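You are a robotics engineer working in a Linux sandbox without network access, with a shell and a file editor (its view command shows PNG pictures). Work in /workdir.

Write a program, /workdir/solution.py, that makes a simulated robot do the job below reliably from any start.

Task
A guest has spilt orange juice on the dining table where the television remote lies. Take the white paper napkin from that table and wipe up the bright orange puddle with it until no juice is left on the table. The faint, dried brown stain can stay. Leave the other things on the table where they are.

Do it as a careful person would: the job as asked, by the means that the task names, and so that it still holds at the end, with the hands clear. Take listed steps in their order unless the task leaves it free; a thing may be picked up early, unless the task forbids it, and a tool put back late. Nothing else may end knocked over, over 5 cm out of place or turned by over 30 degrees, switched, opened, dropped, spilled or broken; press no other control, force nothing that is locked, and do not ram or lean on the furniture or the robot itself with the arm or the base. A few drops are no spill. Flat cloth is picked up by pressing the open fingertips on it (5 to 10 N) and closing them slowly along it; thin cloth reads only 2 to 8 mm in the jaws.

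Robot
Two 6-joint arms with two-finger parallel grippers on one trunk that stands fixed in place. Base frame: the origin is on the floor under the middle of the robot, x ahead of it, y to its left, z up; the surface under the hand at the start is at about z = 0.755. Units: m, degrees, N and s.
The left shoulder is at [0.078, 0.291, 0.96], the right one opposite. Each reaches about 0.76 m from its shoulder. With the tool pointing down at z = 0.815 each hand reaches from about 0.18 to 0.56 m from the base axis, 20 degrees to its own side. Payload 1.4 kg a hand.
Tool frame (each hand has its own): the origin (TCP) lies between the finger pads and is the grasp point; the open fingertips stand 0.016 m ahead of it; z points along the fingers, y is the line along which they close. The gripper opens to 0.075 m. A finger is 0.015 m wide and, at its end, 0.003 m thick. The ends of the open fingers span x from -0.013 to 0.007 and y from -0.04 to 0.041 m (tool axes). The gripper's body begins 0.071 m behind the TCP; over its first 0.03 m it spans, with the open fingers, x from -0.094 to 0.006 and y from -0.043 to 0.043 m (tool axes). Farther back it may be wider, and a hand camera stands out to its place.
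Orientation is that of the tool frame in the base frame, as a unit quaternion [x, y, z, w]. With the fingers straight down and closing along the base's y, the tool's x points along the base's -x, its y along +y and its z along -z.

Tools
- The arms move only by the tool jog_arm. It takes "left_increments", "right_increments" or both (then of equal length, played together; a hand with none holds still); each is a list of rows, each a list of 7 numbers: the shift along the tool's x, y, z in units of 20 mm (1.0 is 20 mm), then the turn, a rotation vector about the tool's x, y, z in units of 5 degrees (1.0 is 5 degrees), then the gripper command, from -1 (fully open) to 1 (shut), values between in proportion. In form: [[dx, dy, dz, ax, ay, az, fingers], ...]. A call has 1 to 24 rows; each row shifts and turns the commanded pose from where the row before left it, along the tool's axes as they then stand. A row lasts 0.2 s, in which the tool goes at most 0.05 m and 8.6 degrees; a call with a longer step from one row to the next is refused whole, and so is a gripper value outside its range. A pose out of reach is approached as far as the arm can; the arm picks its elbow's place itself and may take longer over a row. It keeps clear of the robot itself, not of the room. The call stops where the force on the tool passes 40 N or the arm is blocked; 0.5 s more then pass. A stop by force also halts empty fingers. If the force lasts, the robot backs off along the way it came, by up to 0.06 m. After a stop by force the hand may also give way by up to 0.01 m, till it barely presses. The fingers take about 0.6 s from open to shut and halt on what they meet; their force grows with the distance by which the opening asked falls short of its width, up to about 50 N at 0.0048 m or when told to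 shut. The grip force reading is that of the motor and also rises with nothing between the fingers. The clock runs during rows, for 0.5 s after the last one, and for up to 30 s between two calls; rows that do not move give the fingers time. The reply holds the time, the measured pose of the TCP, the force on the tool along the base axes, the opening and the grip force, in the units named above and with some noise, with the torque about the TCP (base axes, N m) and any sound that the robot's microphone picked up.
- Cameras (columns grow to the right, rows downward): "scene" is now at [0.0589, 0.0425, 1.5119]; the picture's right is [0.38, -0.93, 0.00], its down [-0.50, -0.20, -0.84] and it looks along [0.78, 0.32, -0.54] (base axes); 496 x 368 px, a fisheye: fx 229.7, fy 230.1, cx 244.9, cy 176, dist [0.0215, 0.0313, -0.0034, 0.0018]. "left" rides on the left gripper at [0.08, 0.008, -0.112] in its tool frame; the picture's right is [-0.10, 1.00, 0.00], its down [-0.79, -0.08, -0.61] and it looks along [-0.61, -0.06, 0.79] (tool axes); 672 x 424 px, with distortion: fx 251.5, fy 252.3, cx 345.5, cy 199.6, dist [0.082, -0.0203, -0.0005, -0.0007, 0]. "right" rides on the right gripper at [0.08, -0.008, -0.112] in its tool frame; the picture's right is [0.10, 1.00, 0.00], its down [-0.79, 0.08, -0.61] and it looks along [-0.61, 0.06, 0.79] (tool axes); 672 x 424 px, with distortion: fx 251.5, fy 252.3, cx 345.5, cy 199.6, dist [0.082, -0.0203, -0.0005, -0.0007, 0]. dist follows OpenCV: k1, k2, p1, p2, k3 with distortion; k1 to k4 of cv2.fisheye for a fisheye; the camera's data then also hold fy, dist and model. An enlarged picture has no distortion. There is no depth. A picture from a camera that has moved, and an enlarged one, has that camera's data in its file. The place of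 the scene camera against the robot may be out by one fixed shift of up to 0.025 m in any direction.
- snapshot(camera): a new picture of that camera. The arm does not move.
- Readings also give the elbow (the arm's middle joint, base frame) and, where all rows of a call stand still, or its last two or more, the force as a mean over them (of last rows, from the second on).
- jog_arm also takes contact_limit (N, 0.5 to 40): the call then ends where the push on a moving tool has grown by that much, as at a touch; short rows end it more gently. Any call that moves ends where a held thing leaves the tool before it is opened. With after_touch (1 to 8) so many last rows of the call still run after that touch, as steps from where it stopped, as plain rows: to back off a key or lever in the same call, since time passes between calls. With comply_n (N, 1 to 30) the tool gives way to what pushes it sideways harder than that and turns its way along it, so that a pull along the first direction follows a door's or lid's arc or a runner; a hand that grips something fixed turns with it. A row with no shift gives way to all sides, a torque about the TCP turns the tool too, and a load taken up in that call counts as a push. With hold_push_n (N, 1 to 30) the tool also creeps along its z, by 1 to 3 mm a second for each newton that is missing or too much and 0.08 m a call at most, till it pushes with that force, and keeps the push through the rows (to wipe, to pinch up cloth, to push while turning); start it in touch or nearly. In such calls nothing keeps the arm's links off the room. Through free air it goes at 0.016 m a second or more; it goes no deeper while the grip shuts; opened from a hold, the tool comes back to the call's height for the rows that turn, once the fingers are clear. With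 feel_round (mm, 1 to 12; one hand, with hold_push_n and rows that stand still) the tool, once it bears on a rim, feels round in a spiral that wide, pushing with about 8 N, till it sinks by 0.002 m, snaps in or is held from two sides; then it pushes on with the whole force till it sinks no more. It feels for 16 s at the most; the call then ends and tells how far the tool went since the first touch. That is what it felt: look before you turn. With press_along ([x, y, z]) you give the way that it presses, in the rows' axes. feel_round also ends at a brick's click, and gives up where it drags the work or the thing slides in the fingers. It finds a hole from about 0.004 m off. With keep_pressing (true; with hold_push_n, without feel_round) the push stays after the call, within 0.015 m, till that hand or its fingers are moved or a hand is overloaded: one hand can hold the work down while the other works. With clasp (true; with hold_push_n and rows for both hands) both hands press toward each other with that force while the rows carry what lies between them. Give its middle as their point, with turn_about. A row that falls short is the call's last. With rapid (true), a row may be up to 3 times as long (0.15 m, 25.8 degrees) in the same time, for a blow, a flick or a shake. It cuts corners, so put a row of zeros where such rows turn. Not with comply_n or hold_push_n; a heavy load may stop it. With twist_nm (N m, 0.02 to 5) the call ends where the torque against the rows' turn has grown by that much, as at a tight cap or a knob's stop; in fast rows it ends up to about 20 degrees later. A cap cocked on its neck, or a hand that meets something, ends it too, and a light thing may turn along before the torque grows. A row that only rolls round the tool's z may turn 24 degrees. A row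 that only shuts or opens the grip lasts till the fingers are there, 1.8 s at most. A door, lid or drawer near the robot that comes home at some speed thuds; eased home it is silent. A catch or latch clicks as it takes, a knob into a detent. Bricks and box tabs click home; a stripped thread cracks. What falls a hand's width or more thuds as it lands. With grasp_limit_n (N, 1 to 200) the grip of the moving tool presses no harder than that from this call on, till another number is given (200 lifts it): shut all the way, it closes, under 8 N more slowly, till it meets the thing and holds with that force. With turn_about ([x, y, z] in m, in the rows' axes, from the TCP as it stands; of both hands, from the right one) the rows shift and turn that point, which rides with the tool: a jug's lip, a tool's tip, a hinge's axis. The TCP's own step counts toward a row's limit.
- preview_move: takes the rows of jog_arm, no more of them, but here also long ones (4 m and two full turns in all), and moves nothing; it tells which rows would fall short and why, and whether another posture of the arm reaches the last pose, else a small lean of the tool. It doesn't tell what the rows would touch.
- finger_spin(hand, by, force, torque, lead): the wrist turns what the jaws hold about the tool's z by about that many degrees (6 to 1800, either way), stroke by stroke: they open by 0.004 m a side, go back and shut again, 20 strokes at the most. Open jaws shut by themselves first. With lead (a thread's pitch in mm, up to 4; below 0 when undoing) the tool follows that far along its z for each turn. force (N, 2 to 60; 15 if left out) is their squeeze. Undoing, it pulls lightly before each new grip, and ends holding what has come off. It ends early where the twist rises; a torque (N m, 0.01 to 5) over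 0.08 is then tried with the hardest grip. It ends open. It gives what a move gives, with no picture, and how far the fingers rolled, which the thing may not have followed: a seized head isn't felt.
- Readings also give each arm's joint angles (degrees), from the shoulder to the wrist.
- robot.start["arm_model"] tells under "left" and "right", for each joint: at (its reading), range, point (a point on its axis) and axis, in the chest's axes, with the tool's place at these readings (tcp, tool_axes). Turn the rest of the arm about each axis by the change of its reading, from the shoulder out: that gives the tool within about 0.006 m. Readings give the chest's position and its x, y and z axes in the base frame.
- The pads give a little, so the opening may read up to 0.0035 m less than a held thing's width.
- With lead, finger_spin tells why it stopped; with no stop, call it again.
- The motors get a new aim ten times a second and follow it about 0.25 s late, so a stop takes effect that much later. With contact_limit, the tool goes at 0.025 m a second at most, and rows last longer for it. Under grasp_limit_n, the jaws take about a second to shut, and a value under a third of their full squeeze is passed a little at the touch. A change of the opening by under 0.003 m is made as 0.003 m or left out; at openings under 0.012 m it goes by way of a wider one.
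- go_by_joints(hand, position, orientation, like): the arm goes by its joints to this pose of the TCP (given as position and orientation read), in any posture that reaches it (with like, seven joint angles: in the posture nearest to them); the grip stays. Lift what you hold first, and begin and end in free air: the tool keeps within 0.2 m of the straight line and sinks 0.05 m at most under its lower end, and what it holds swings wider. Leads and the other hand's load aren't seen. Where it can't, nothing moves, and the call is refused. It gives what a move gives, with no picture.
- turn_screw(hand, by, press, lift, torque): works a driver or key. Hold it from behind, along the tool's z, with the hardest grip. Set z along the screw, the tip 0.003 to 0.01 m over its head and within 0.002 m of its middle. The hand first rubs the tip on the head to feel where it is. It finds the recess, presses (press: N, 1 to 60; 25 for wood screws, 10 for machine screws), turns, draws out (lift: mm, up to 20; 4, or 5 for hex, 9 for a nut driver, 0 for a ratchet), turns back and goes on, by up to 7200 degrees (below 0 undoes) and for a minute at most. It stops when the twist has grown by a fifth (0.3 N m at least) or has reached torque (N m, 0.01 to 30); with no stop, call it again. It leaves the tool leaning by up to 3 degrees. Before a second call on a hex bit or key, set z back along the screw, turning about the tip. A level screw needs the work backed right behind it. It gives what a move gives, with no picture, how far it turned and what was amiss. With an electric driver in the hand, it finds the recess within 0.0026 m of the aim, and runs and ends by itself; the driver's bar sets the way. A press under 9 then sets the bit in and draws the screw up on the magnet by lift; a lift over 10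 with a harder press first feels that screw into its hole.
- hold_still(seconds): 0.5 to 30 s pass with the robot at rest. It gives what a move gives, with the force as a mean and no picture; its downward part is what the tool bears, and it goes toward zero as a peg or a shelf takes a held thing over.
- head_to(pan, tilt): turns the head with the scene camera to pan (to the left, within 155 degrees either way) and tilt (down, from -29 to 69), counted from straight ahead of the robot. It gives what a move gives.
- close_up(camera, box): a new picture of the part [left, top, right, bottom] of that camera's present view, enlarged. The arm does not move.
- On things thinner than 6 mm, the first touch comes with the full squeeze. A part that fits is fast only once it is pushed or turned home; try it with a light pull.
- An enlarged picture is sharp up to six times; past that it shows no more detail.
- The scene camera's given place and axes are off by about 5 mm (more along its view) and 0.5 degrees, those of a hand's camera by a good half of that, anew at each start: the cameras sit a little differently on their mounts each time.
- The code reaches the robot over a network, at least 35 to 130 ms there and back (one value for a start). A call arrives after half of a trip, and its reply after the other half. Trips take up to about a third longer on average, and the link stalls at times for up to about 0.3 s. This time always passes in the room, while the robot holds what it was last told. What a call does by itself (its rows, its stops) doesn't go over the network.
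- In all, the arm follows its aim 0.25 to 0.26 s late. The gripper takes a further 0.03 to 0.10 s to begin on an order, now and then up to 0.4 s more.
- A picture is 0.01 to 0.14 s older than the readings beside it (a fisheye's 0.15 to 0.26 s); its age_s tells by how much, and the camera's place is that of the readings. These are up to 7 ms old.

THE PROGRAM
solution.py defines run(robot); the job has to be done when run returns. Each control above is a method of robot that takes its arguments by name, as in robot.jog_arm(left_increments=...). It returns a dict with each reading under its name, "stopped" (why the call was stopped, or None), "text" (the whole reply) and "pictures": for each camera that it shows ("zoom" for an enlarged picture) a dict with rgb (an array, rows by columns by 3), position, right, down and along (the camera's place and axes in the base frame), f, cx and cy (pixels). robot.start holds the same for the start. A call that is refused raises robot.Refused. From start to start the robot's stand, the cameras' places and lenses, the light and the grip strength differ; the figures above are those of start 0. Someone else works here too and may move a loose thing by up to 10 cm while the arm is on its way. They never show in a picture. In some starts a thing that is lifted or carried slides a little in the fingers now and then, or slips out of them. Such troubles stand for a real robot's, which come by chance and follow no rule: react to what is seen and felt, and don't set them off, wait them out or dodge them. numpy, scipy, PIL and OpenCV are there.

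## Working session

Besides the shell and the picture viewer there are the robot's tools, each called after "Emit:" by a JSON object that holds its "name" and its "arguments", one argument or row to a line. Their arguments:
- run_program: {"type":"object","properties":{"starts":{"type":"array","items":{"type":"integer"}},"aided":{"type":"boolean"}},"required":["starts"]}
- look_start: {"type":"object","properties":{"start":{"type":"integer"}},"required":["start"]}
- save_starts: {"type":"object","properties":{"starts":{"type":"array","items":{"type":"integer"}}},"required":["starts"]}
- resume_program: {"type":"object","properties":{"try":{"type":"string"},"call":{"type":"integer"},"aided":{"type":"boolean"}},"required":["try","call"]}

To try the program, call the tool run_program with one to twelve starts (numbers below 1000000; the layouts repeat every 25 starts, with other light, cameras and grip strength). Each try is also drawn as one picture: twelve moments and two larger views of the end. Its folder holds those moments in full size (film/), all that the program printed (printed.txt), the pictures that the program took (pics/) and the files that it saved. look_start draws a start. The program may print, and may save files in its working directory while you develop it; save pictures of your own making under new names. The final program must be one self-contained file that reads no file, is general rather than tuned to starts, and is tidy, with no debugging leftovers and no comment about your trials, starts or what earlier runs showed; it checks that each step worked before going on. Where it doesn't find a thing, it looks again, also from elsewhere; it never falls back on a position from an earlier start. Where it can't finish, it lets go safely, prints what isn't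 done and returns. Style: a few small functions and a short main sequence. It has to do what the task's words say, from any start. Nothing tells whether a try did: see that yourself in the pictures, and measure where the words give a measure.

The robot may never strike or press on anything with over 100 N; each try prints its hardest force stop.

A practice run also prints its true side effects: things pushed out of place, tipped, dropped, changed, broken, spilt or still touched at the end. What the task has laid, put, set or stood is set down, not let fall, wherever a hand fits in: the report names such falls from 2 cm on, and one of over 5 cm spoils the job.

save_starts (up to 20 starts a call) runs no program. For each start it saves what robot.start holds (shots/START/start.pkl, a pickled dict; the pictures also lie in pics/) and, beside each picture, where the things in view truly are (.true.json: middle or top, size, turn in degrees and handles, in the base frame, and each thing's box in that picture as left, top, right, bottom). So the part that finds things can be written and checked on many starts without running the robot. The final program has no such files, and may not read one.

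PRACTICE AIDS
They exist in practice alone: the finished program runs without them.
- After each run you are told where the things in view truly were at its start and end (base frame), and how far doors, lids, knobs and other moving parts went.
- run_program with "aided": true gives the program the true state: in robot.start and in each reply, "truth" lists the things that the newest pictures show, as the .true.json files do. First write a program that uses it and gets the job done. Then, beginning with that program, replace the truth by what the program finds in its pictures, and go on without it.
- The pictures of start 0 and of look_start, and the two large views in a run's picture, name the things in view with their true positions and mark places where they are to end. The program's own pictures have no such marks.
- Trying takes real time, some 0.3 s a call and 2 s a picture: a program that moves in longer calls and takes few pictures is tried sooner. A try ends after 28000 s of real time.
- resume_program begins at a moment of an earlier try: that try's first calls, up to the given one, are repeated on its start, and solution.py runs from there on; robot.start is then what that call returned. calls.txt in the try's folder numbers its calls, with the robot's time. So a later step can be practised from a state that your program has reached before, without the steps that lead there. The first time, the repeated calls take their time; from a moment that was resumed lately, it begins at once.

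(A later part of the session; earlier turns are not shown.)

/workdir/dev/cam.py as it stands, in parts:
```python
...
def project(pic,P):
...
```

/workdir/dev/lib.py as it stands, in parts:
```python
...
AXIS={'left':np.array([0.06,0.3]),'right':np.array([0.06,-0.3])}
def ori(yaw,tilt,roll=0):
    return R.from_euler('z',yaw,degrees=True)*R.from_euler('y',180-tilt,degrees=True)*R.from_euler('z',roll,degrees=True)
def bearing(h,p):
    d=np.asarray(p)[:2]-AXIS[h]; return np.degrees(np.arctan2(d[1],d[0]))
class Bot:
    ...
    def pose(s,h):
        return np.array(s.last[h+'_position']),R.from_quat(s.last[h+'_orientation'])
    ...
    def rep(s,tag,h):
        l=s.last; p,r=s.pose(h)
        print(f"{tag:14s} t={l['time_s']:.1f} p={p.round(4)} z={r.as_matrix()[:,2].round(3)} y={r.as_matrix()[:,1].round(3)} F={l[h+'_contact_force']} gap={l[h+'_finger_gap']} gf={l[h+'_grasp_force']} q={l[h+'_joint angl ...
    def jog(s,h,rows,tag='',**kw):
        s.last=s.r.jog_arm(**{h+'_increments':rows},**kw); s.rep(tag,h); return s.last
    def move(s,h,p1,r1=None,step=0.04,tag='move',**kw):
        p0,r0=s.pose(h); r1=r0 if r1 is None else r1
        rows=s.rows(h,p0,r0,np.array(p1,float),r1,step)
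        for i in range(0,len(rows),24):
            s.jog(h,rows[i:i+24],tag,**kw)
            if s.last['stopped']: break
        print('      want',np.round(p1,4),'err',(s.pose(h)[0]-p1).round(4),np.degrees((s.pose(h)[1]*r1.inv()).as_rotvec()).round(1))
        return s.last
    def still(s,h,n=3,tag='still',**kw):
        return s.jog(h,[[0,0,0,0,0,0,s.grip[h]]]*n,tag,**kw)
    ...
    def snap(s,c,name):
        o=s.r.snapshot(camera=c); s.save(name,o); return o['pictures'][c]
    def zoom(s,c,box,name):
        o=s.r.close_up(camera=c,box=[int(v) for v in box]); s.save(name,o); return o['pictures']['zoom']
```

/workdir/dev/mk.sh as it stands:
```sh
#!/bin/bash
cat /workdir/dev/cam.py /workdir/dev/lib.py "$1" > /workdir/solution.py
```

```bash
cd /workdir; ls runs/004_start0 runs/004_start0/pics; cat runs/004_start0/calls.txt | cut -c1-200; grep -v -E '^(left_|right_|chest|head|time_s)' runs/004_start0/printed.txt | cut -c1-330
```

```text
runs/004_start0:
calls.txt
film
film.png
l0.pkl
l1.pkl
l2.pkl
l3.pkl
l4.pkl
l5.pkl
pics
printed.txt
r5.pkl
s0.pkl
s1.pkl
s2.pkl
s3.pkl
solution.py
z0.pkl
z1.pkl
z2.pkl

runs/004_start0/pics:
000_left.json
000_left.png
000_right.json
000_right.png
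000_scene.json
000_scene.png
011_scene.json
011_scene.png
012_zoom.json
012_zoom.png
013_zoom.json
013_zoom.png
016_left.json
016_left.png
017_scene.json
017_scene.png
020_left.json
020_left.png
023_left.json
023_left.png
028_left.json
028_left.png
029_scene.json
029_scene.png
030_zoom.json
030_zoom.png
032_left.json
032_left.png
034_left.json
034_left.png
035_right.json
035_right.png
036_scene.json
036_scene.png
1 1.4 s head_to
2 3.3 s jog_arm
3 4.4 s jog_arm
4 5.7 s jog_arm
5 6.5 s jog_arm
6 8.6 s jog_arm
7 9.9 s jog_arm
8 11.1 s jog_arm
9 11.2 s snapshot
10 11.3 s close_up
11 11.3 s close_up
12 13.9 s jog_arm
13 15.2 s jog_arm
14 15.2 s snapshot
15 15.3 s snapshot
16 16.3 s jog_arm
17 17.5 s jog_arm
18 17.6 s snapshot
19 18.6 s jog_arm
20 19.8 s jog_arm
21 19.9 s snapshot
22 22.5 s jog_arm
23 29.7 s jog_arm
24 29.8 s snapshot
25 29.9 s snapshot
26 30.0 s close_up
27 31.9 s jog_arm
28 32.0 s snapshot
29 34.0 s jog_arm
30 34.1 s snapshot
31 34.2 s snapshot
32 34.3 s snapshot
dict_keys(['stopped', 'text', 'time_s', 'left_position', 'left_orientation', 'left_contact_force', 'left_moment', 'left_finger_gap', 'left_grasp_force', 'left_joint angles', 'left_elbow', 'right_position', 'right_orientation', 'right_contact_force', 'right_moment', 'right_finger_gap', 'right_grasp_force', 'right_joint angles', '
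move           t=3.3 p=[0.2982 0.3594 1.0021] z=[-0.     0.002 -1.   ] y=[-0.173  0.985  0.002] F=[-1.3, -1.1, -3.1] gap=0.0751 gf=0.0 q=[-13.3, 3.9, 0.0, 95.6, 80.6, 90.1, -3.3] stop=None
      want [0.3  0.36 1.  ] err [-0.0018 -0.0006  0.0021] [ 0.1  0.  -0. ]
left joints allow a turn about the tool's z of: [120.0, -130.0]
[]
still          t=4.4 p=[0.2982 0.3598 1.0021] z=[-0.     0.002 -1.   ] y=[-0.173  0.985  0.002] F=[-3.3, -2.3, -1.0] gap=0.0751 gf=0.0 q=[-13.4, 3.9, 0.0, 95.6, 80.5, 90.1, -3.4] stop=None
still          t=5.7 p=[0.2983 0.3599 1.0021] z=[-0.     0.002 -1.   ] y=[-0.173  0.985  0.002] F=[-1.8, -1.0, -2.3] gap=0.0751 gf=0.0 q=[-13.4, 3.9, 0.0, 95.5, 80.5, 90.1, -3.4] stop=None
still          t=6.5 p=[0.2983 0.3599 1.0021] z=[-0.     0.002 -1.   ] y=[-0.173  0.985  0.002] F=[-2.2, -1.0, -1.7] gap=0.0751 gf=0.0 q=[-13.4, 3.9, 0.0, 95.5, 80.5, 90.1, -3.4] stop=None
move           t=8.6 p=[ 0.2986 -0.3602  1.0022] z=[-0.001 -0.008 -1.   ] y=[ 0.181  0.983 -0.008] F=[-4.9, 2.0, -3.1] gap=0.0751 gf=0.0 q=[-13.4, 3.9, 0.0, 95.5, 80.5, 90.4, -3.0] stop=None
      want [ 0.3  -0.36  1.  ] err [-0.0014 -0.0002  0.0022] [-0.5  0.  -0.4]
still          t=9.9 p=[ 0.2988 -0.3605  1.0023] z=[ 0.003 -0.006 -1.   ] y=[ 0.177  0.984 -0.006] F=[-3.0, 2.6, -1.7] gap=0.0751 gf=0.1 q=[-13.5, 3.9, 0.0, 95.5, 80.5, 90.2, -3.3] stop=None
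still          t=11.1 p=[ 0.2988 -0.3605  1.0023] z=[ 0.003 -0.006 -1.   ] y=[ 0.177  0.984 -0.006] F=[-3.8, 1.3, -2.7] gap=0.0751 gf=0.2 q=[-13.5, 3.9, 0.0, 95.5, 80.5, 90.2, -3.3] stop=None
[[139.40882856 248.77194229]
 [350.20519087 248.56918964]
 [173.47493568 104.23527875]
 [315.89004013 104.11546712]]
{'position': array([ 3.8000e-02, -1.0000e-04,  1.4678e+00]), 'right': array([-0.0011, -1.    ,  0.    ]), 'down': array([-0.8476,  0.0009, -0.5306]), 'along': array([ 5.306e-01, -6.000e-04, -8.476e-01]), 'f': 489.0, 'cx': 248.9, 'cy': 247.8, 'age_s': 0.205, 'rgb': (496, 496, 3)}
[[229.80083331 215.22493807]
 [303.53783798 214.41829211]
 [231.64291472 161.39576717]
 [296.29371812 161.55238313]]
{'position': array([ 3.8000e-02, -1.0000e-04,  1.4678e+00]), 'right': array([-0.0011, -1.    ,  0.    ]), 'down': array([-0.8476,  0.0009, -0.5306]), 'along': array([ 5.306e-01, -6.000e-04, -8.476e-01]), 'f': 1501.9, 'cx': 104.5, 'cy': 166.9, 'age_s': 0.195, 'rgb': (496, 496, 3)}
move           t=13.9 p=[0.6001 0.1349 0.8751] z=[ 0.448 -0.14  -0.883] y=[ 0.282  0.959 -0.009] F=[-13.1, 4.5, -2.4] gap=0.0751 gf=0.1 q=[16.9, 55.9, 0.0, 47.9, 48.3, 89.7, 0.7] stop=None
      want [0.6   0.135 0.875] err [ 0.0001 -0.0001  0.0001] [-0.5  0.1  0.6]
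still          t=15.2 p=[0.6007 0.1347 0.8761] z=[ 0.449 -0.144 -0.882] y=[ 0.288  0.958 -0.01 ] F=[-5.4, 1.8, -0.2] gap=0.0751 gf=0.0 q=[16.9, 55.9, 0.0, 47.7, 48.2, 89.7, 0.5] stop=None
move           t=16.3 p=[0.6029 0.1347 0.8092] z=[ 0.463 -0.141 -0.875] y=[ 0.288  0.958 -0.001] F=[9.1, -1.8, 0.5] gap=0.0751 gf=0.0 q=[16.9, 58.3, 0.0, 58.8, 34.1, 90.0, 0.2] stop=None
      want [0.6   0.135 0.805] err [ 0.0029 -0.0003  0.0042] [-0.3 -0.9  0.2]
still          t=17.5 p=[0.6024 0.1338 0.8084] z=[ 0.461 -0.141 -0.876] y=[ 0.29   0.957 -0.001] F=[1.4, -0.6, 1.3] gap=0.0751 gf=0.1 q=[17.0, 58.3, 0.0, 58.8, 34.1, 90.0, 0.2] stop=None
move           t=18.6 p=[0.6012 0.1352 0.8095] z=[ 0.45  -0.138 -0.882] y=[ 0.292  0.957 -0.   ] F=[-3.4, 1.6, -0.1] gap=0.0751 gf=0.0 q=[16.9, 58.5, 0.0, 58.0, 35.4, 90.0, 0.0] stop=stopped in row 2 (left hand): the force on the tool changed by as much as was asked; the commanded pose now lies on the row's line, as far along as
      want [0.6   0.135 0.745] err [0.0012 0.0002 0.0645] [-0.  -0.1  0. ]
left joints allow a turn about the tool's z of: [120.0, -120.0]
stopped in row 2 (left hand): the force on the tool changed by as much as was asked; the commanded pose now lies on the row's line, as far along as the tool got
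still          t=19.8 p=[0.6012 0.1349 0.8095] z=[ 0.45  -0.138 -0.882] y=[ 0.292  0.957 -0.   ] F=[-0.1, 0.6, 0.3] gap=0.0751 gf=0.1 q=[17.0, 58.5, 0.0, 58.0, 35.3, 90.0, 0.0] stop=None
still          t=22.5 p=[0.6146 0.1317 0.7854] z=[ 0.452 -0.138 -0.881] y=[ 0.292  0.956 -0.   ] F=[-3.4, 0.2, 0.7] gap=0.0751 gf=0.0 q=[16.9, 64.6, 0.0, 51.9, 35.3, 90.0, 0.0] stop=None
left joints allow a turn about the tool's z of: [120.0, -120.0]
close          t=29.7 p=[0.6715 0.1173 0.7709] z=[ 0.558 -0.157 -0.815] y=[0.289 0.957 0.014] F=[0.8, 0.4, 8.1] gap=0.0 gf=38.5 q=[16.8, 83.3, 0.0, 20.1, 41.1, 90.6, -0.4] stop=None
left hand out of reach, approached as far as the arm can: row 19 (row 19: the arm is stretched; short by 0.0 m and 0.0 degrees)
left joints allow a turn about the tool's z of: [30.0, -30.0]
move           t=31.9 p=[0.6237 0.1253 0.7718] z=[ 0.453 -0.131 -0.882] y=[0.294 0.956 0.009] F=[-8.1, 3.4, 0.2] gap=0.0 gf=38.9 q=[17.4, 69.8, 0.0, 44.8, 37.4, 90.6, 0.0] stop=None
      want [0.6415 0.1173 0.8209] err [-0.0178  0.008  -0.0491] [ 1.8  7.1 -0.2]
move           t=34.0 p=[0.5904 0.1227 0.8855] z=[ 0.431 -0.129 -0.893] y=[0.297 0.955 0.006] F=[-5.9, 2.8, -2.4] gap=0.0 gf=39.3 q=[18.7, 55.9, 0.0, 45.1, 52.3, 90.9, 1.2] stop=None
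      want [0.5937 0.1253 0.8918] err [-0.0033 -0.0026 -0.0063] [ 0.3  1.4 -0.2]
```

View /workdir/runs/004_start0/film.png

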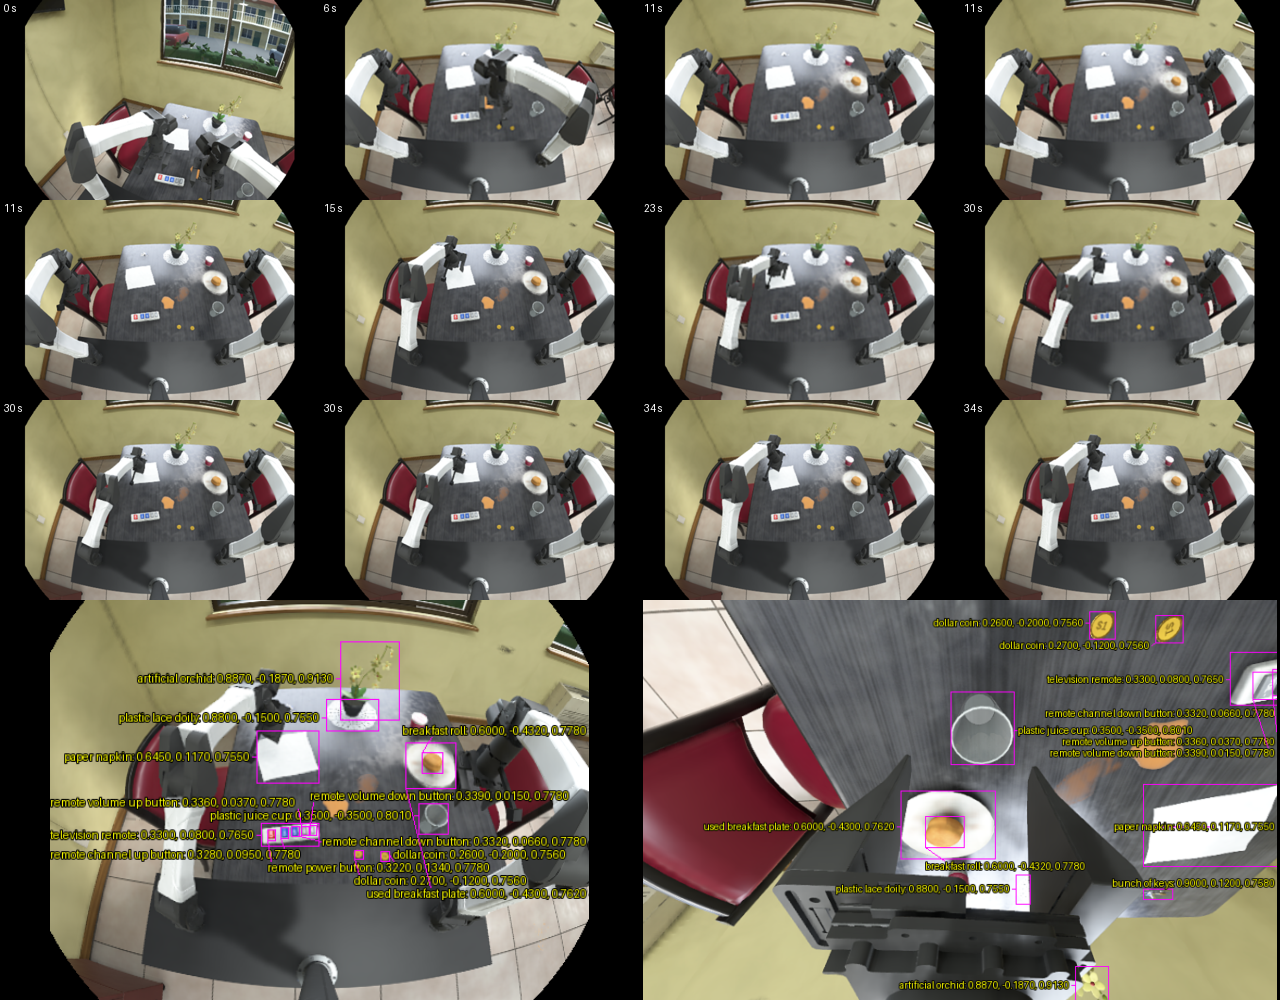

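```bash
cd /workdir; cat > dev/sheet.py <<'E'
import sys, cv2, numpy as np, os
out=sys.argv[1]; cols=int(sys.argv[2]); H=int(sys.argv[3]); fs=sys.argv[4:]
ims=[]
for f in fs:
    i=cv2.imread(f); i=cv2.resize(i,(int(i.shape[1]*H/i.shape[0]),H),interpolation=cv2.INTER_AREA)
    cv2.putText(i,os.path.basename(f)[:-4],(5,15),0,0.5,(0,0,255),1); ims.append(i)
rows=[np.hstack(ims[j:j+cols]) for j in range(0,len(ims),cols)]
W=max(r.shape[1] for r in rows)
cv2.imwrite(out,np.vstack([np.pad(r,((0,0),(0,W-r.shape[1]),(0,0))) for r in rows]))
E
cd runs/004_start0/pics; python3 /workdir/dev/sheet.py /workdir/dev/t.png 3 340 012_zoom.png 013_zoom.png 030_zoom.png 016_left.png 020_left.png 028_left.png 032_left.png 034_left.png
```

```text
(no output)
```

View /workdir/dev/t.png

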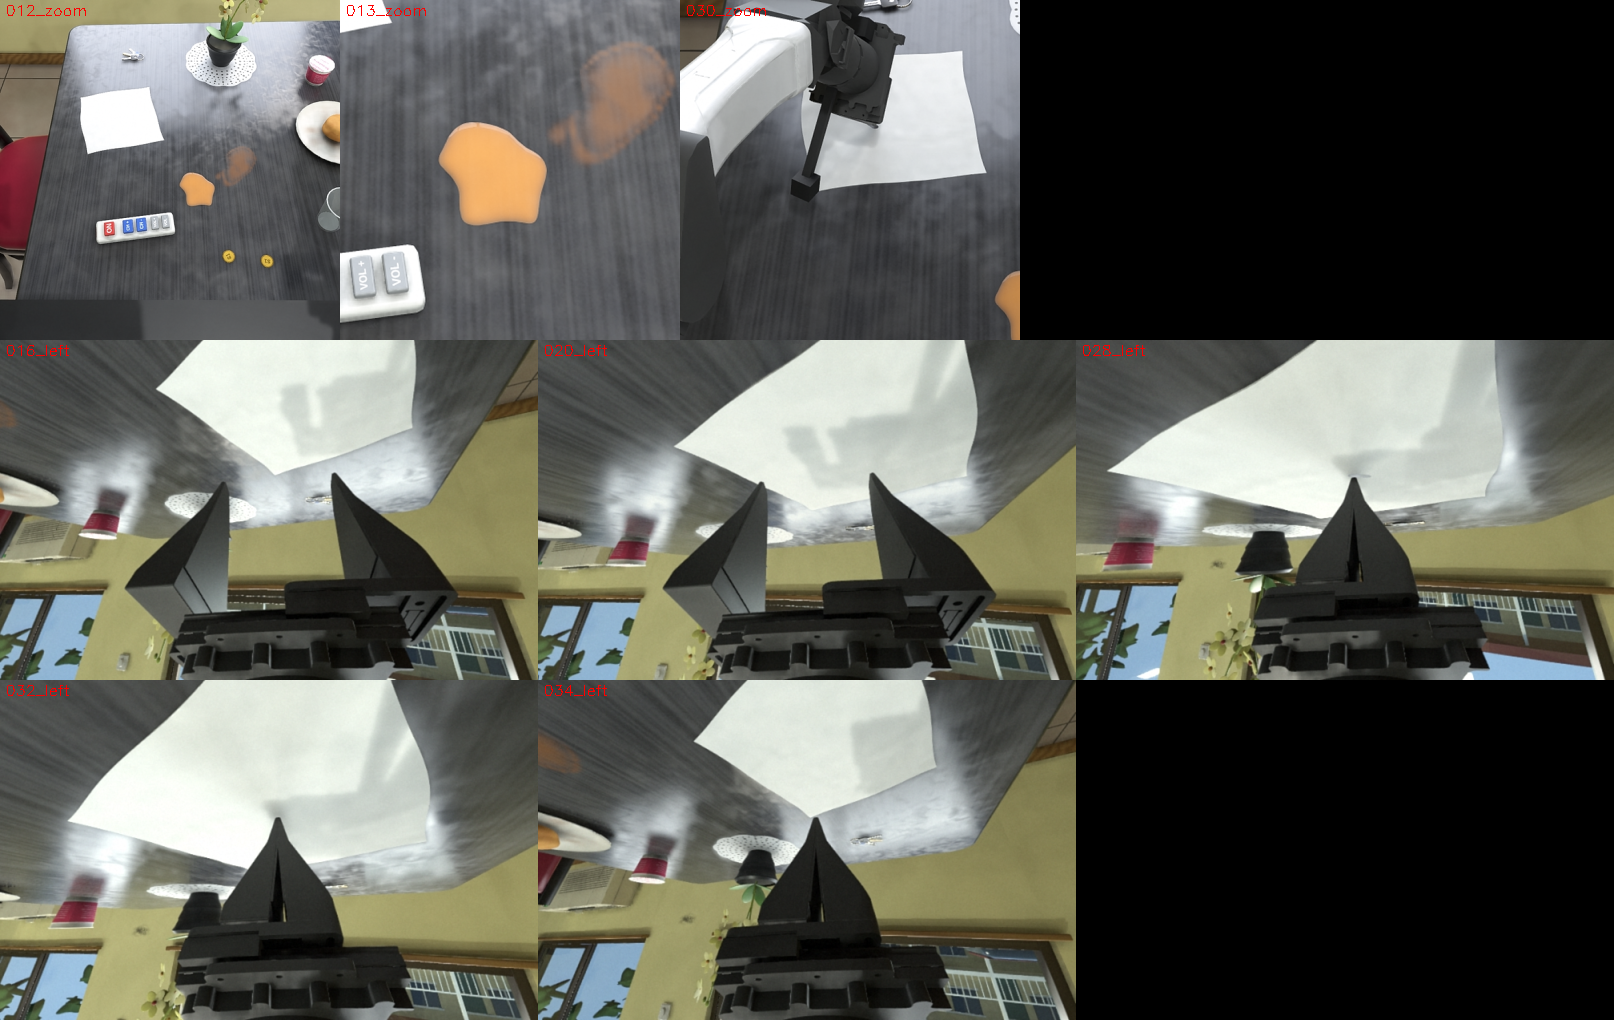

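```bash
cd /workdir; python3 - <<'E'
s=open('dev/lib.py').read()
s=s.replace("s.n=0\n","s.n=0; s.cmd={h:s.pose(h) for h in ('left','right')}\n")
s=s.replace("p0,r0=s.pose(h); r1=r0 if r1 is None else r1","p0,r0=s.cmd[h]; r1=r0 if r1 is None else r1; s.cmd[h]=(np.array(p1,float),r1)")
s=s.replace("""        print('      want',np.round(p1,4),'err',(s.pose(h)[0]-p1).round(4),np.degrees((s.pose(h)[1]*r1.inv()).as_rotvec()).round(1))
""","""        if s.last['stopped']: s.cmd[h]=s.pose(h)
""")
a=s.index("        print(f\"{tag"); b=s.index("    def jog")
s=s[:a]+'''        c,rc=s.cmd[h]
        print(f"{tag:8s} t={l['time_s']:.1f} p={p.round(4)} e={((p-c)*1000).round(1)} er={np.degrees((rc.inv()*r).as_rotvec()).round(1)} F={l[h+'_contact_force']} mF={l.get(h+'_mean force')} M={l[h+'_moment']} gap={l[h+'_finger_gap']} gf={l[h+'_grasp_force']} {l['stopped'] or ''}")
        for ln in l['text'].split('\\n'):
            if not ln.startswith(('left_','right_','chest','head','time_s','left joints','right joints')): print('      >>',ln[:200])
'''+s[b:]
s+='''    def park(s):
        s.r.head_to(pan=0,tilt=58)
        s.move('left',[0.30,0.36,1.0],ori(10,0)); s.move('right',[0.30,-0.36,1.0],ori(-10,0))
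        s.scene=s.r.snapshot(camera='scene')['pictures']['scene']
    def look(s,c,half,name):
        uv=project(s.scene,[[c[0]+a*half,c[1]+b*half,0.755] for a in (-1,1) for b in (-1,1)])
        return s.zoom('scene',[*uv.min(0),*uv.max(0)],name)
'''
open('dev/lib.py','w').write(s)
E
cat > dev/e2.py <<'E'
def run(robot):
    b=Bot(robot); b.park()
    g=np.array([0.60,0.135,0.755]); r=ori(bearing('left',g),25)
    b.move('left',g+[0,0,0.12],r)
    b.move('left',g+[0,0,0.04],r)
    for dz in np.arange(0.036,-0.013,-0.004):
        b.move('left',g+[0,0,dz],r,tag=f'{dz:.3f}')
    b.still('left'); b.snap('left','l2')
    for lo,hi in [(-1,-0.3),(-0.3,0.4),(0.4,1)]:
        b.jog('left',[[0,0,0,0,0,0,float(v)] for v in np.linspace(lo,hi,7)[1:]],'close'); b.snap('left','l3')
    b.grip['left']=1
    b.still('left')
    b.move('left',g+[0,0,0.05],step=0.01); b.snap('left','l4')
    b.move('left',g+[-0.03,0,0.2],step=0.02); b.snap('left','l5'); b.snap('right','r5')
    b.look([0.6,0.15],0.25,'z')
E
dev/mk.sh dev/e2.py
```

```text
(no output)
```

Emit:
{"name": "run_program", "arguments": {
  "starts": [0],
  "aided": true
}}

```text
start 0: the program ran to its end; ended at 34 s after 34 calls; force stops 0; side effects: left napkin was laid on the spill, not wiped over it; picture: runs/005_start0/film.png
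truly, at the start (base frame, m): paper napkin middle [0.651, 0.143, 0.755], its own corners [[0.577, 0.02, 0.755], [0.769, 0.066, 0.755], [0.724, 0.259, 0.757], [0.532, 0.214, 0.755]], 100% lying open; remote power button middle [0.322, 0.134, 0.778], slid to -0.0 (shut 0.0, open 0.003); remote channel up button middle [0.328, 0.095, 0.778], slid to -0.0 (shut 0.0, open 0.003); remote channel down button middle [0.332, 0.066, 0.778], slid to -0.0 (shut 0.0, open 0.003); television remote middle [0.33, 0.08, 0.765], turned 8.0 degrees; remote volume down button middle [0.339, 0.015, 0.778], slid to -0.0 (shut 0.0, open 0.003); dollar coin middle [0.27, -0.12, 0.756], turned 20.0 degrees; remote volume up button middle [0.336, 0.037, 0.778], slid to -0.0 (shut 0.0, open 0.003); dollar coin middle [0.26, -0.2, 0.756], turned 80.0 degrees; plastic juice cup middle [0.35, -0.35, 0.801], turned 0.0 degrees
truly, at the end (base frame, m): paper napkin middle [0.645, 0.118, 0.755], its own corners [[0.592, -0.016, 0.755], [0.773, 0.061, 0.755], [0.696, 0.244, 0.757], [0.516, 0.168, 0.755]], 100% lying open; plastic juice cup middle [0.35, -0.35, 0.801], turned 0.0 degrees; dollar coin middle [0.26, -0.2, 0.756], turned 80.0 degrees; remote channel up button middle [0.328, 0.095, 0.778], slid to -0.0 (shut 0.0, open 0.003); remote power button middle [0.322, 0.134, 0.778], slid to -0.0 (shut 0.0, open 0.003); remote channel down button middle [0.332, 0.066, 0.778], slid to -0.0 (shut 0.0, open 0.003); remote volume up button middle [0.336, 0.037, 0.778], slid to -0.0 (shut 0.0, open 0.003); television remote middle [0.33, 0.08, 0.765], turned 8.0 degrees; remote volume down button middle [0.339, 0.015, 0.778], slid to -0.0 (shut 0.0, open 0.003); dollar coin middle [0.27,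 -0.12, 0.756], turned 20.0 degrees; breakfast roll middle [0.6, -0.432, 0.778]; bunch of keys middle [0.9, 0.12, 0.758], turned 70.0 degrees; used breakfast plate middle [0.6, -0.43, 0.762], turned 0.0 degrees; artificial orchid middle [0.887, -0.187, 0.913], turned -80.0 degrees
truly, parts that move: remote power button slides from 0 (shut) to 3 (open) mm: -0 at the start, -0 to -0 on the way, -0 at the end; remote channel up button slides from 0 (shut) to 3 (open) mm: -0 at the start, -0 to -0 on the way, -0 at the end; remote channel down button slides from 0 (shut) to 3 (open) mm: -0 at the start, -0 to -0 on the way, -0 at the end; remote volume down button slides from 0 (shut) to 3 (open) mm: -0 at the start, -0 to -0 on the way, -0 at the end; remote volume up button slides from 0 (shut) to 3 (open) mm: -0 at the start, -0 to -0 on the way, -0 at the end
[-7.2, 2.1, 1.4] mF=None M=[-0.03, 0.0, 0.01] gap=0.0751 gf=0.1 
0.020    t=13.1 p=[0.6015 0.1338 0.7848] e=[ 1.5 -1.2  9.8] er=[ 0.2 -0.5 -0.2] F=[-5.8, 2.0, 2.0] mF=None M=[-0.03, 0.03, -0.01] gap=0.0751 gf=0.0 
0.016    t=13.9 p=[0.6013 0.1344 0.7797] e=[ 1.3 -0.6  8.7] er=[ 0.1 -0.3 -0.3] F=[-1.0, 0.3, 1.2] mF=None M=[0.0, 0.08, 0.03] gap=0.0751 gf=0.1 
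0.012    t=14.7 p=[0.6023 0.1338 0.7773] e=[ 2.3 -1.2 10.3] er=[ 0.1 -0.6 -0.2] F=[0.3, 0.2, 1.6] mF=None M=[-0.01, 0.03, -0.01] gap=0.0751 gf=0.0 
0.008    t=15.5 p=[0.6018 0.1341 0.7729] e=[ 1.8 -0.9  9.9] er=[ 0.1 -0.4 -0.2] F=[-1.5, 0.2, 1.8] mF=None M=[-0.02, 0.05, -0.01] gap=0.0751 gf=0.0 
0.004    t=16.3 p=[0.6036 0.1335 0.7726] e=[ 3.6 -1.5 13.6] er=[ 0.1 -0.8 -0.1] F=[-3.1, 1.8, 2.7] mF=None M=[0.03, 0.05, -0.01] gap=0.0751 gf=0.0 
0.000    t=17.1 p=[0.6059 0.1334 0.7726] e=[ 5.9 -1.6 17.6] er=[ 0.1 -1.4 -0.2] F=[1.6, -0.4, 3.4] mF=None M=[0.01, 0.09, 0.02] gap=0.0751 gf=0.0 
-0.004   t=17.9 p=[0.6098 0.1322 0.7723] e=[ 9.8 -2.8 21.3] er=[ 0.1 -2.5 -0.2] F=[1.6, 0.1, 3.7] mF=None M=[0.04, 0.04, -0.01] gap=0.0751 gf=0.1 
-0.008   t=18.7 p=[0.6113 0.1314 0.7718] e=[11.3 -3.6 24.8] er=[ 0.1 -2.9 -0.2] F=[-2.6, 1.1, 5.4] mF=None M=[0.07, 0.06, 0.01] gap=0.0751 gf=0.2 
-0.012   t=19.5 p=[0.6143 0.1302 0.7716] e=[14.3 -4.8 28.6] er=[-0.1 -3.8 -0.2] F=[5.5, -1.1, 5.1] mF=None M=[0.13, 0.06, 0.03] gap=0.0749 gf=0.0 
still    t=20.6 p=[0.6145 0.1307 0.7714] e=[14.5 -4.3 28.4] er=[-0.1 -3.8 -0.2] F=[1.5, -0.1, 5.9] mF=[1.22, -0.23, 6.23] M=[0.13, 0.04, 0.05] gap=0.0749 gf=0.1 
close    t=22.9 p=[0.6175 0.1329 0.7705] e=[17.5 -2.1 27.5] er=[-0.9 -4.5  0.1] F=[1.6, 0.4, 5.7] mF=[2.13, -0.49, 5.56] M=[0.12, -0.01, 0.0] gap=0.049 gf=0.2 
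close    t=25.1 p=[0.6182 0.1332 0.7699] e=[18.2 -1.8 26.9] er=[-1.  -4.7  0.4] F=[-3.1, 0.7, 6.7] mF=[0.85, 0.12, 5.0] M=[0.03, -0.06, -0.01] gap=0.0223 gf=0.3 
close    t=28.0 p=[0.619  0.1318 0.7699] e=[19.  -3.2 26.9] er=[-0.6 -4.9 -0.1] F=[-1.4, 0.7, 5.6] mF=[-3.66, 1.64, 5.04] M=[0.0, -0.07, -0.04] gap=0.0 gf=38.5 
still    t=29.3 p=[0.619  0.1319 0.7699] e=[19.  -3.1 26.9] er=[-0.6 -4.9 -0.1] F=[-2.5, 0.9, 5.6] mF=[-2.04, 0.84, 4.83] M=[0.03, -0.08, 0.02] gap=0.0 gf=38.3 
move     t=31.3 p=[0.5962 0.138  0.7934] e=[ -3.8   3.  -11.6] er=[-0.3  1.2 -0.1] F=[-0.7, -0.2, -2.2] mF=None M=[0.04, -0.08, -0.01] gap=0.0 gf=38.3 
move     t=33.6 p=[0.569  0.1373 0.9458] e=[-1.   2.3 -9.2] er=[-0.   1.  -0.3] F=[-8.3, 4.0, -4.7] mF=None M=[-0.04, -0.08, -0.05] gap=0.0 gf=38.7
```

```bash
cd /workdir; head -14 runs/005_start0/printed.txt | cut -c1-200; cd runs/005_start0/pics; ls *.png;  python3 /workdir/dev/sheet.py /workdir/dev/t.png 3 340 $(ls *left.png | tail -n +2) *zoom.png
```

```text
move     t=3.3 p=[0.2982 0.3594 1.0021] e=[-1.8 -0.6  2.1] er=[-0.1 -0.   0. ] F=[-1.3, -1.1, -3.1] mF=None M=[0.07, -0.04, 0.03] gap=0.0751 gf=0.0 
move     t=5.4 p=[ 0.2978 -0.3598  0.9972] e=[-2.2  0.2 -2.8] er=[ 0.3 -0.3  0.1] F=[-4.5, 1.0, -2.6] mF=None M=[-0.09, 0.01, -0.06] gap=0.0751 gf=0.1 
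move     t=8.1 p=[0.5986 0.1361 0.8834] e=[-1.4  1.1  8.4] er=[ 0.1 -0.4 -0.4] F=[-11.1, 4.3, -0.8] mF=None M=[-0.07, -0.06, -0.02] gap=0.0751 gf=0.0 
move     t=9.1 p=[0.6028 0.1351 0.8055] e=[ 2.8  0.1 10.5] er=[ 0.2 -0.6 -0.3] F=[2.7, -1.7, 1.3] mF=None M=[0.0, 0.09, 0.03] gap=0.0751 gf=0.0 
0.036    t=9.9 p=[0.6023 0.1342 0.8035] e=[ 2.3 -0.8 12.5] er=[ 0.2 -0.7 -0.3] F=[0.2, -0.5, 2.3] mF=None M=[-0.01, 0.05, 0.02] gap=0.0751 gf=0.0 
0.032    t=10.7 p=[0.6014 0.1339 0.7978] e=[ 1.4 -1.1 10.8] er=[ 0.2 -0.5 -0.2] F=[-0.6, 0.5, 2.1] mF=None M=[-0.03, 0.07, 0.0] gap=0.0751 gf=0.0 
0.028    t=11.5 p=[0.6014 0.1338 0.7934] e=[ 1.4 -1.2 10.4] er=[ 0.1 -0.5 -0.2] F=[-5.4, 2.5, 2.4] mF=None M=[-0.02, 0.09, -0.04] gap=0.0751 gf=0.1 
0.024    t=12.3 p=[0.6021 0.1351 0.7888] e=[2.1 0.1 9.8] er=[ 0.2 -0.4 -0.3] F=[-7.2, 2.1, 1.4] mF=None M=[-0.03, 0.0, 0.01] gap=0.0751 gf=0.1 
0.020    t=13.1 p=[0.6015 0.1338 0.7848] e=[ 1.5 -1.2  9.8] er=[ 0.2 -0.5 -0.2] F=[-5.8, 2.0, 2.0] mF=None M=[-0.03, 0.03, -0.01] gap=0.0751 gf=0.0 
0.016    t=13.9 p=[0.6013 0.1344 0.7797] e=[ 1.3 -0.6  8.7] er=[ 0.1 -0.3 -0.3] F=[-1.0, 0.3, 1.2] mF=None M=[0.0, 0.08, 0.03] gap=0.0751 gf=0.1 
0.012    t=14.7 p=[0.6023 0.1338 0.7773] e=[ 2.3 -1.2 10.3] er=[ 0.1 -0.6 -0.2] F=[0.3, 0.2, 1.6] mF=None M=[-0.01, 0.03, -0.01] gap=0.0751 gf=0.0 
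0.008    t=15.5 p=[0.6018 0.1341 0.7729] e=[ 1.8 -0.9  9.9] er=[ 0.1 -0.4 -0.2] F=[-1.5, 0.2, 1.8] mF=None M=[-0.02, 0.05, -0.01] gap=0.0751 gf=0.0 
0.004    t=16.3 p=[0.6036 0.1335 0.7726] e=[ 3.6 -1.5 13.6] er=[ 0.1 -0.8 -0.1] F=[-3.1, 1.8, 2.7] mF=None M=[0.03, 0.05, -0.01] gap=0.0751 gf=0.0 
0.000    t=17.1 p=[0.6059 0.1334 0.7726] e=[ 5.9 -1.6 17.6] er=[ 0.1 -1.4 -0.2] F=[1.6, -0.4, 3.4] mF=None M=[0.01, 0.09, 0.02] gap=0.0751 gf=0.0 
000_left.png
000_right.png
000_scene.png
005_scene.png
024_left.png
027_left.png
029_left.png
032_left.png
035_left.png
038_left.png
039_right.png
040_zoom.png
```

View /workdir/dev/t.png

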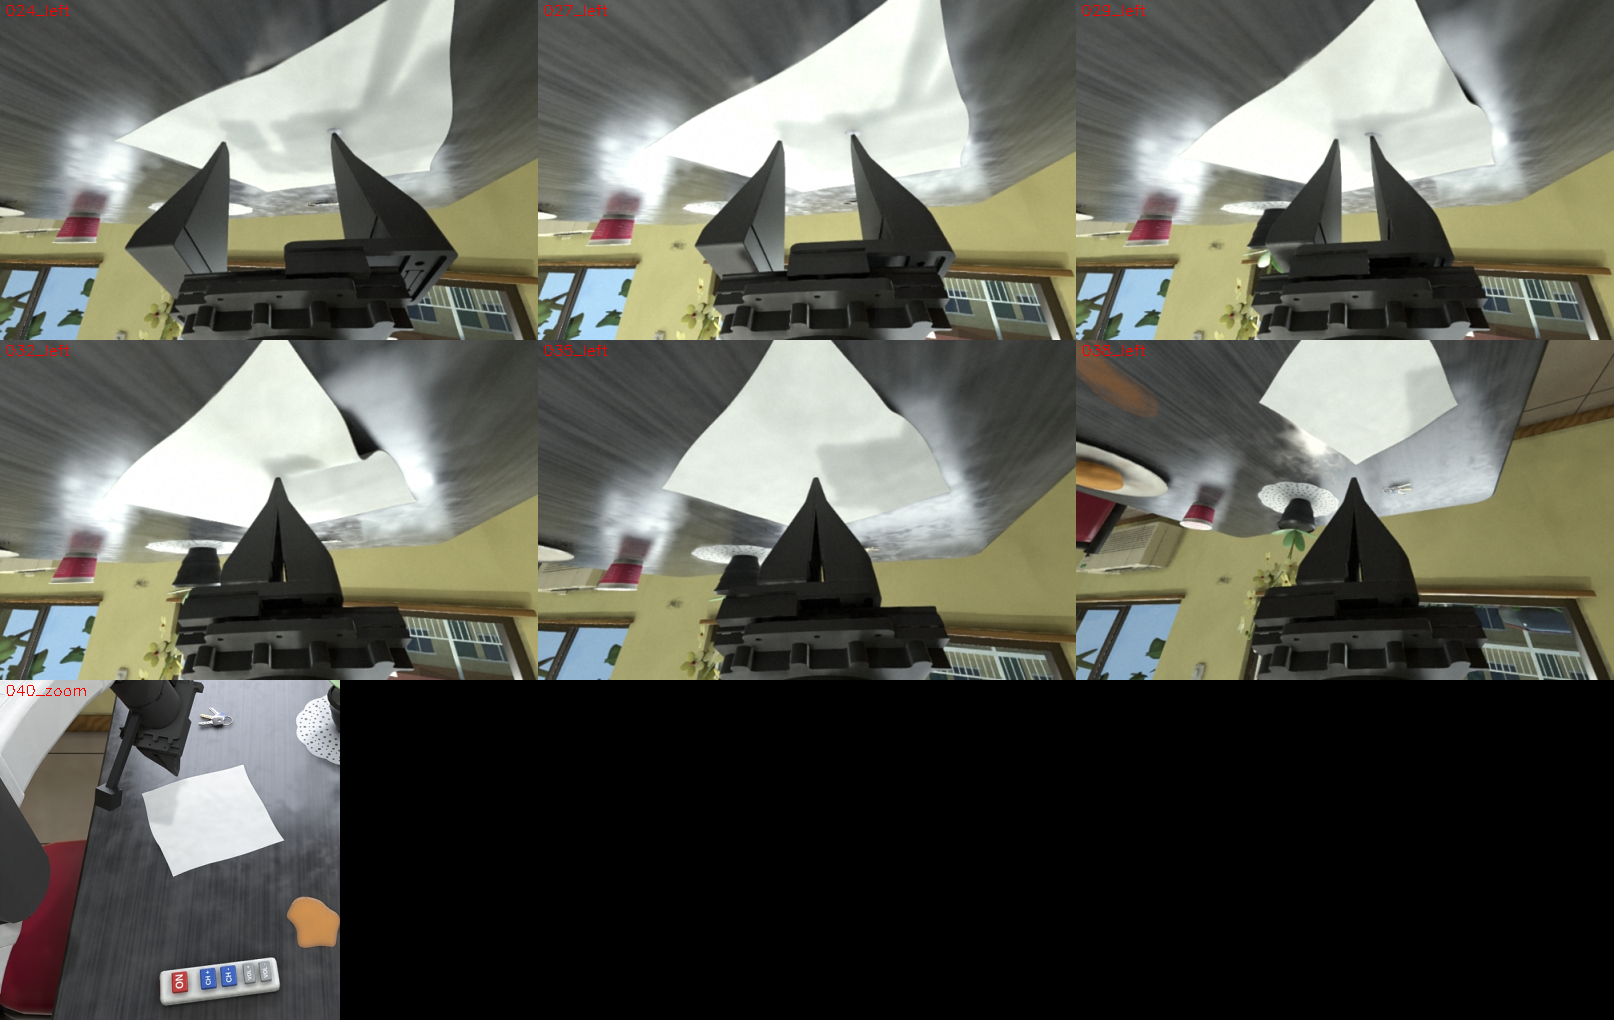

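```bash
cd /workdir; cat >> dev/lib.py <<'E'
TIP=np.array([0.0,0,0.016])
def ori2(yaw,tilt,roll=0,spin=0):
    return R.from_euler('ZXYZ',[yaw,roll,180-tilt,spin],degrees=True)
def tipmove(b,h,p,r,**kw):
    return b.move(h,np.array(p)-r.apply(TIP),r,**kw)
def tipinfo(b,h):
    p,r=b.pose(h); return p+r.apply([0.007,0,0.016]),np.degrees(np.arcsin(r.as_matrix()[2,1]))
def truth(robot,name):
    for t in robot.snapshot(camera='scene')['truth']:
        if t['name']==name: return t
E
cat > dev/e3.py <<'E'
def run(robot):
    b=Bot(robot); b.park(); h='left'
    c=np.array(truth(robot,'paper napkin')['centre'])
    d=c[:2]-AXIS[h]; d/=np.linalg.norm(d)
    g=np.r_[c[:2]-0.055*d,0.755]; yaw=bearing(h,g); T=28
    tipmove(b,h,g+[0,0,0.12],ori2(yaw,T))
    tipmove(b,h,g+[0,0,0.02],ori2(yaw,T,-8))
    tipmove(b,h,g+[0,0,-0.024],ori2(yaw,T,-8),step=0.01)
    data=[]
    for ro in [-8,-6,-4,-2,0,2,4,6,8,4,0,-4,-8]:
        tipmove(b,h,g+[0,0,-0.024],ori2(yaw,T,ro),tag=f'r{ro}')
        t,rr=tipinfo(b,h); data.append((rr,t[2])); print(f'   ROLL {ro} read {rr:.2f} z {t[2]*1000:.2f}')
    D=np.array(data); es=np.arange(-8,8,0.1)
    cost=[np.std(D[:,1]-0.039*np.abs(np.radians(D[:,0]-e))) for e in es]; e=es[np.argmin(cost)]
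    print('LEVEL',e,min(cost))
    tipmove(b,h,g+[0,0,0.03],ori2(yaw,T,e))
    tipmove(b,h,g+[0,0,-0.034],ori2(yaw,T,e),step=0.01); print(tipinfo(b,h))
    b.still(h); b.snap(h,'l2')
    for lo,hi in [(-1,0),(0,1)]:
        b.jog(h,[[0,0,0,0,0,0,float(v)] for v in np.linspace(lo,hi,9)[1:]],'close'); b.snap(h,'l3'); print(tipinfo(b,h))
    b.grip[h]=1
    tipmove(b,h,g+[0,0,0.05],ori2(yaw,T,e),step=0.01); b.snap(h,'l4')
    tipmove(b,h,g+[-0.03,0,0.2],ori2(yaw,T,e),step=0.02); b.snap(h,'l5')
    b.look([0.6,0.15],0.25,'z')
E
dev/mk.sh dev/e3.py
```

```text
(no output)
```

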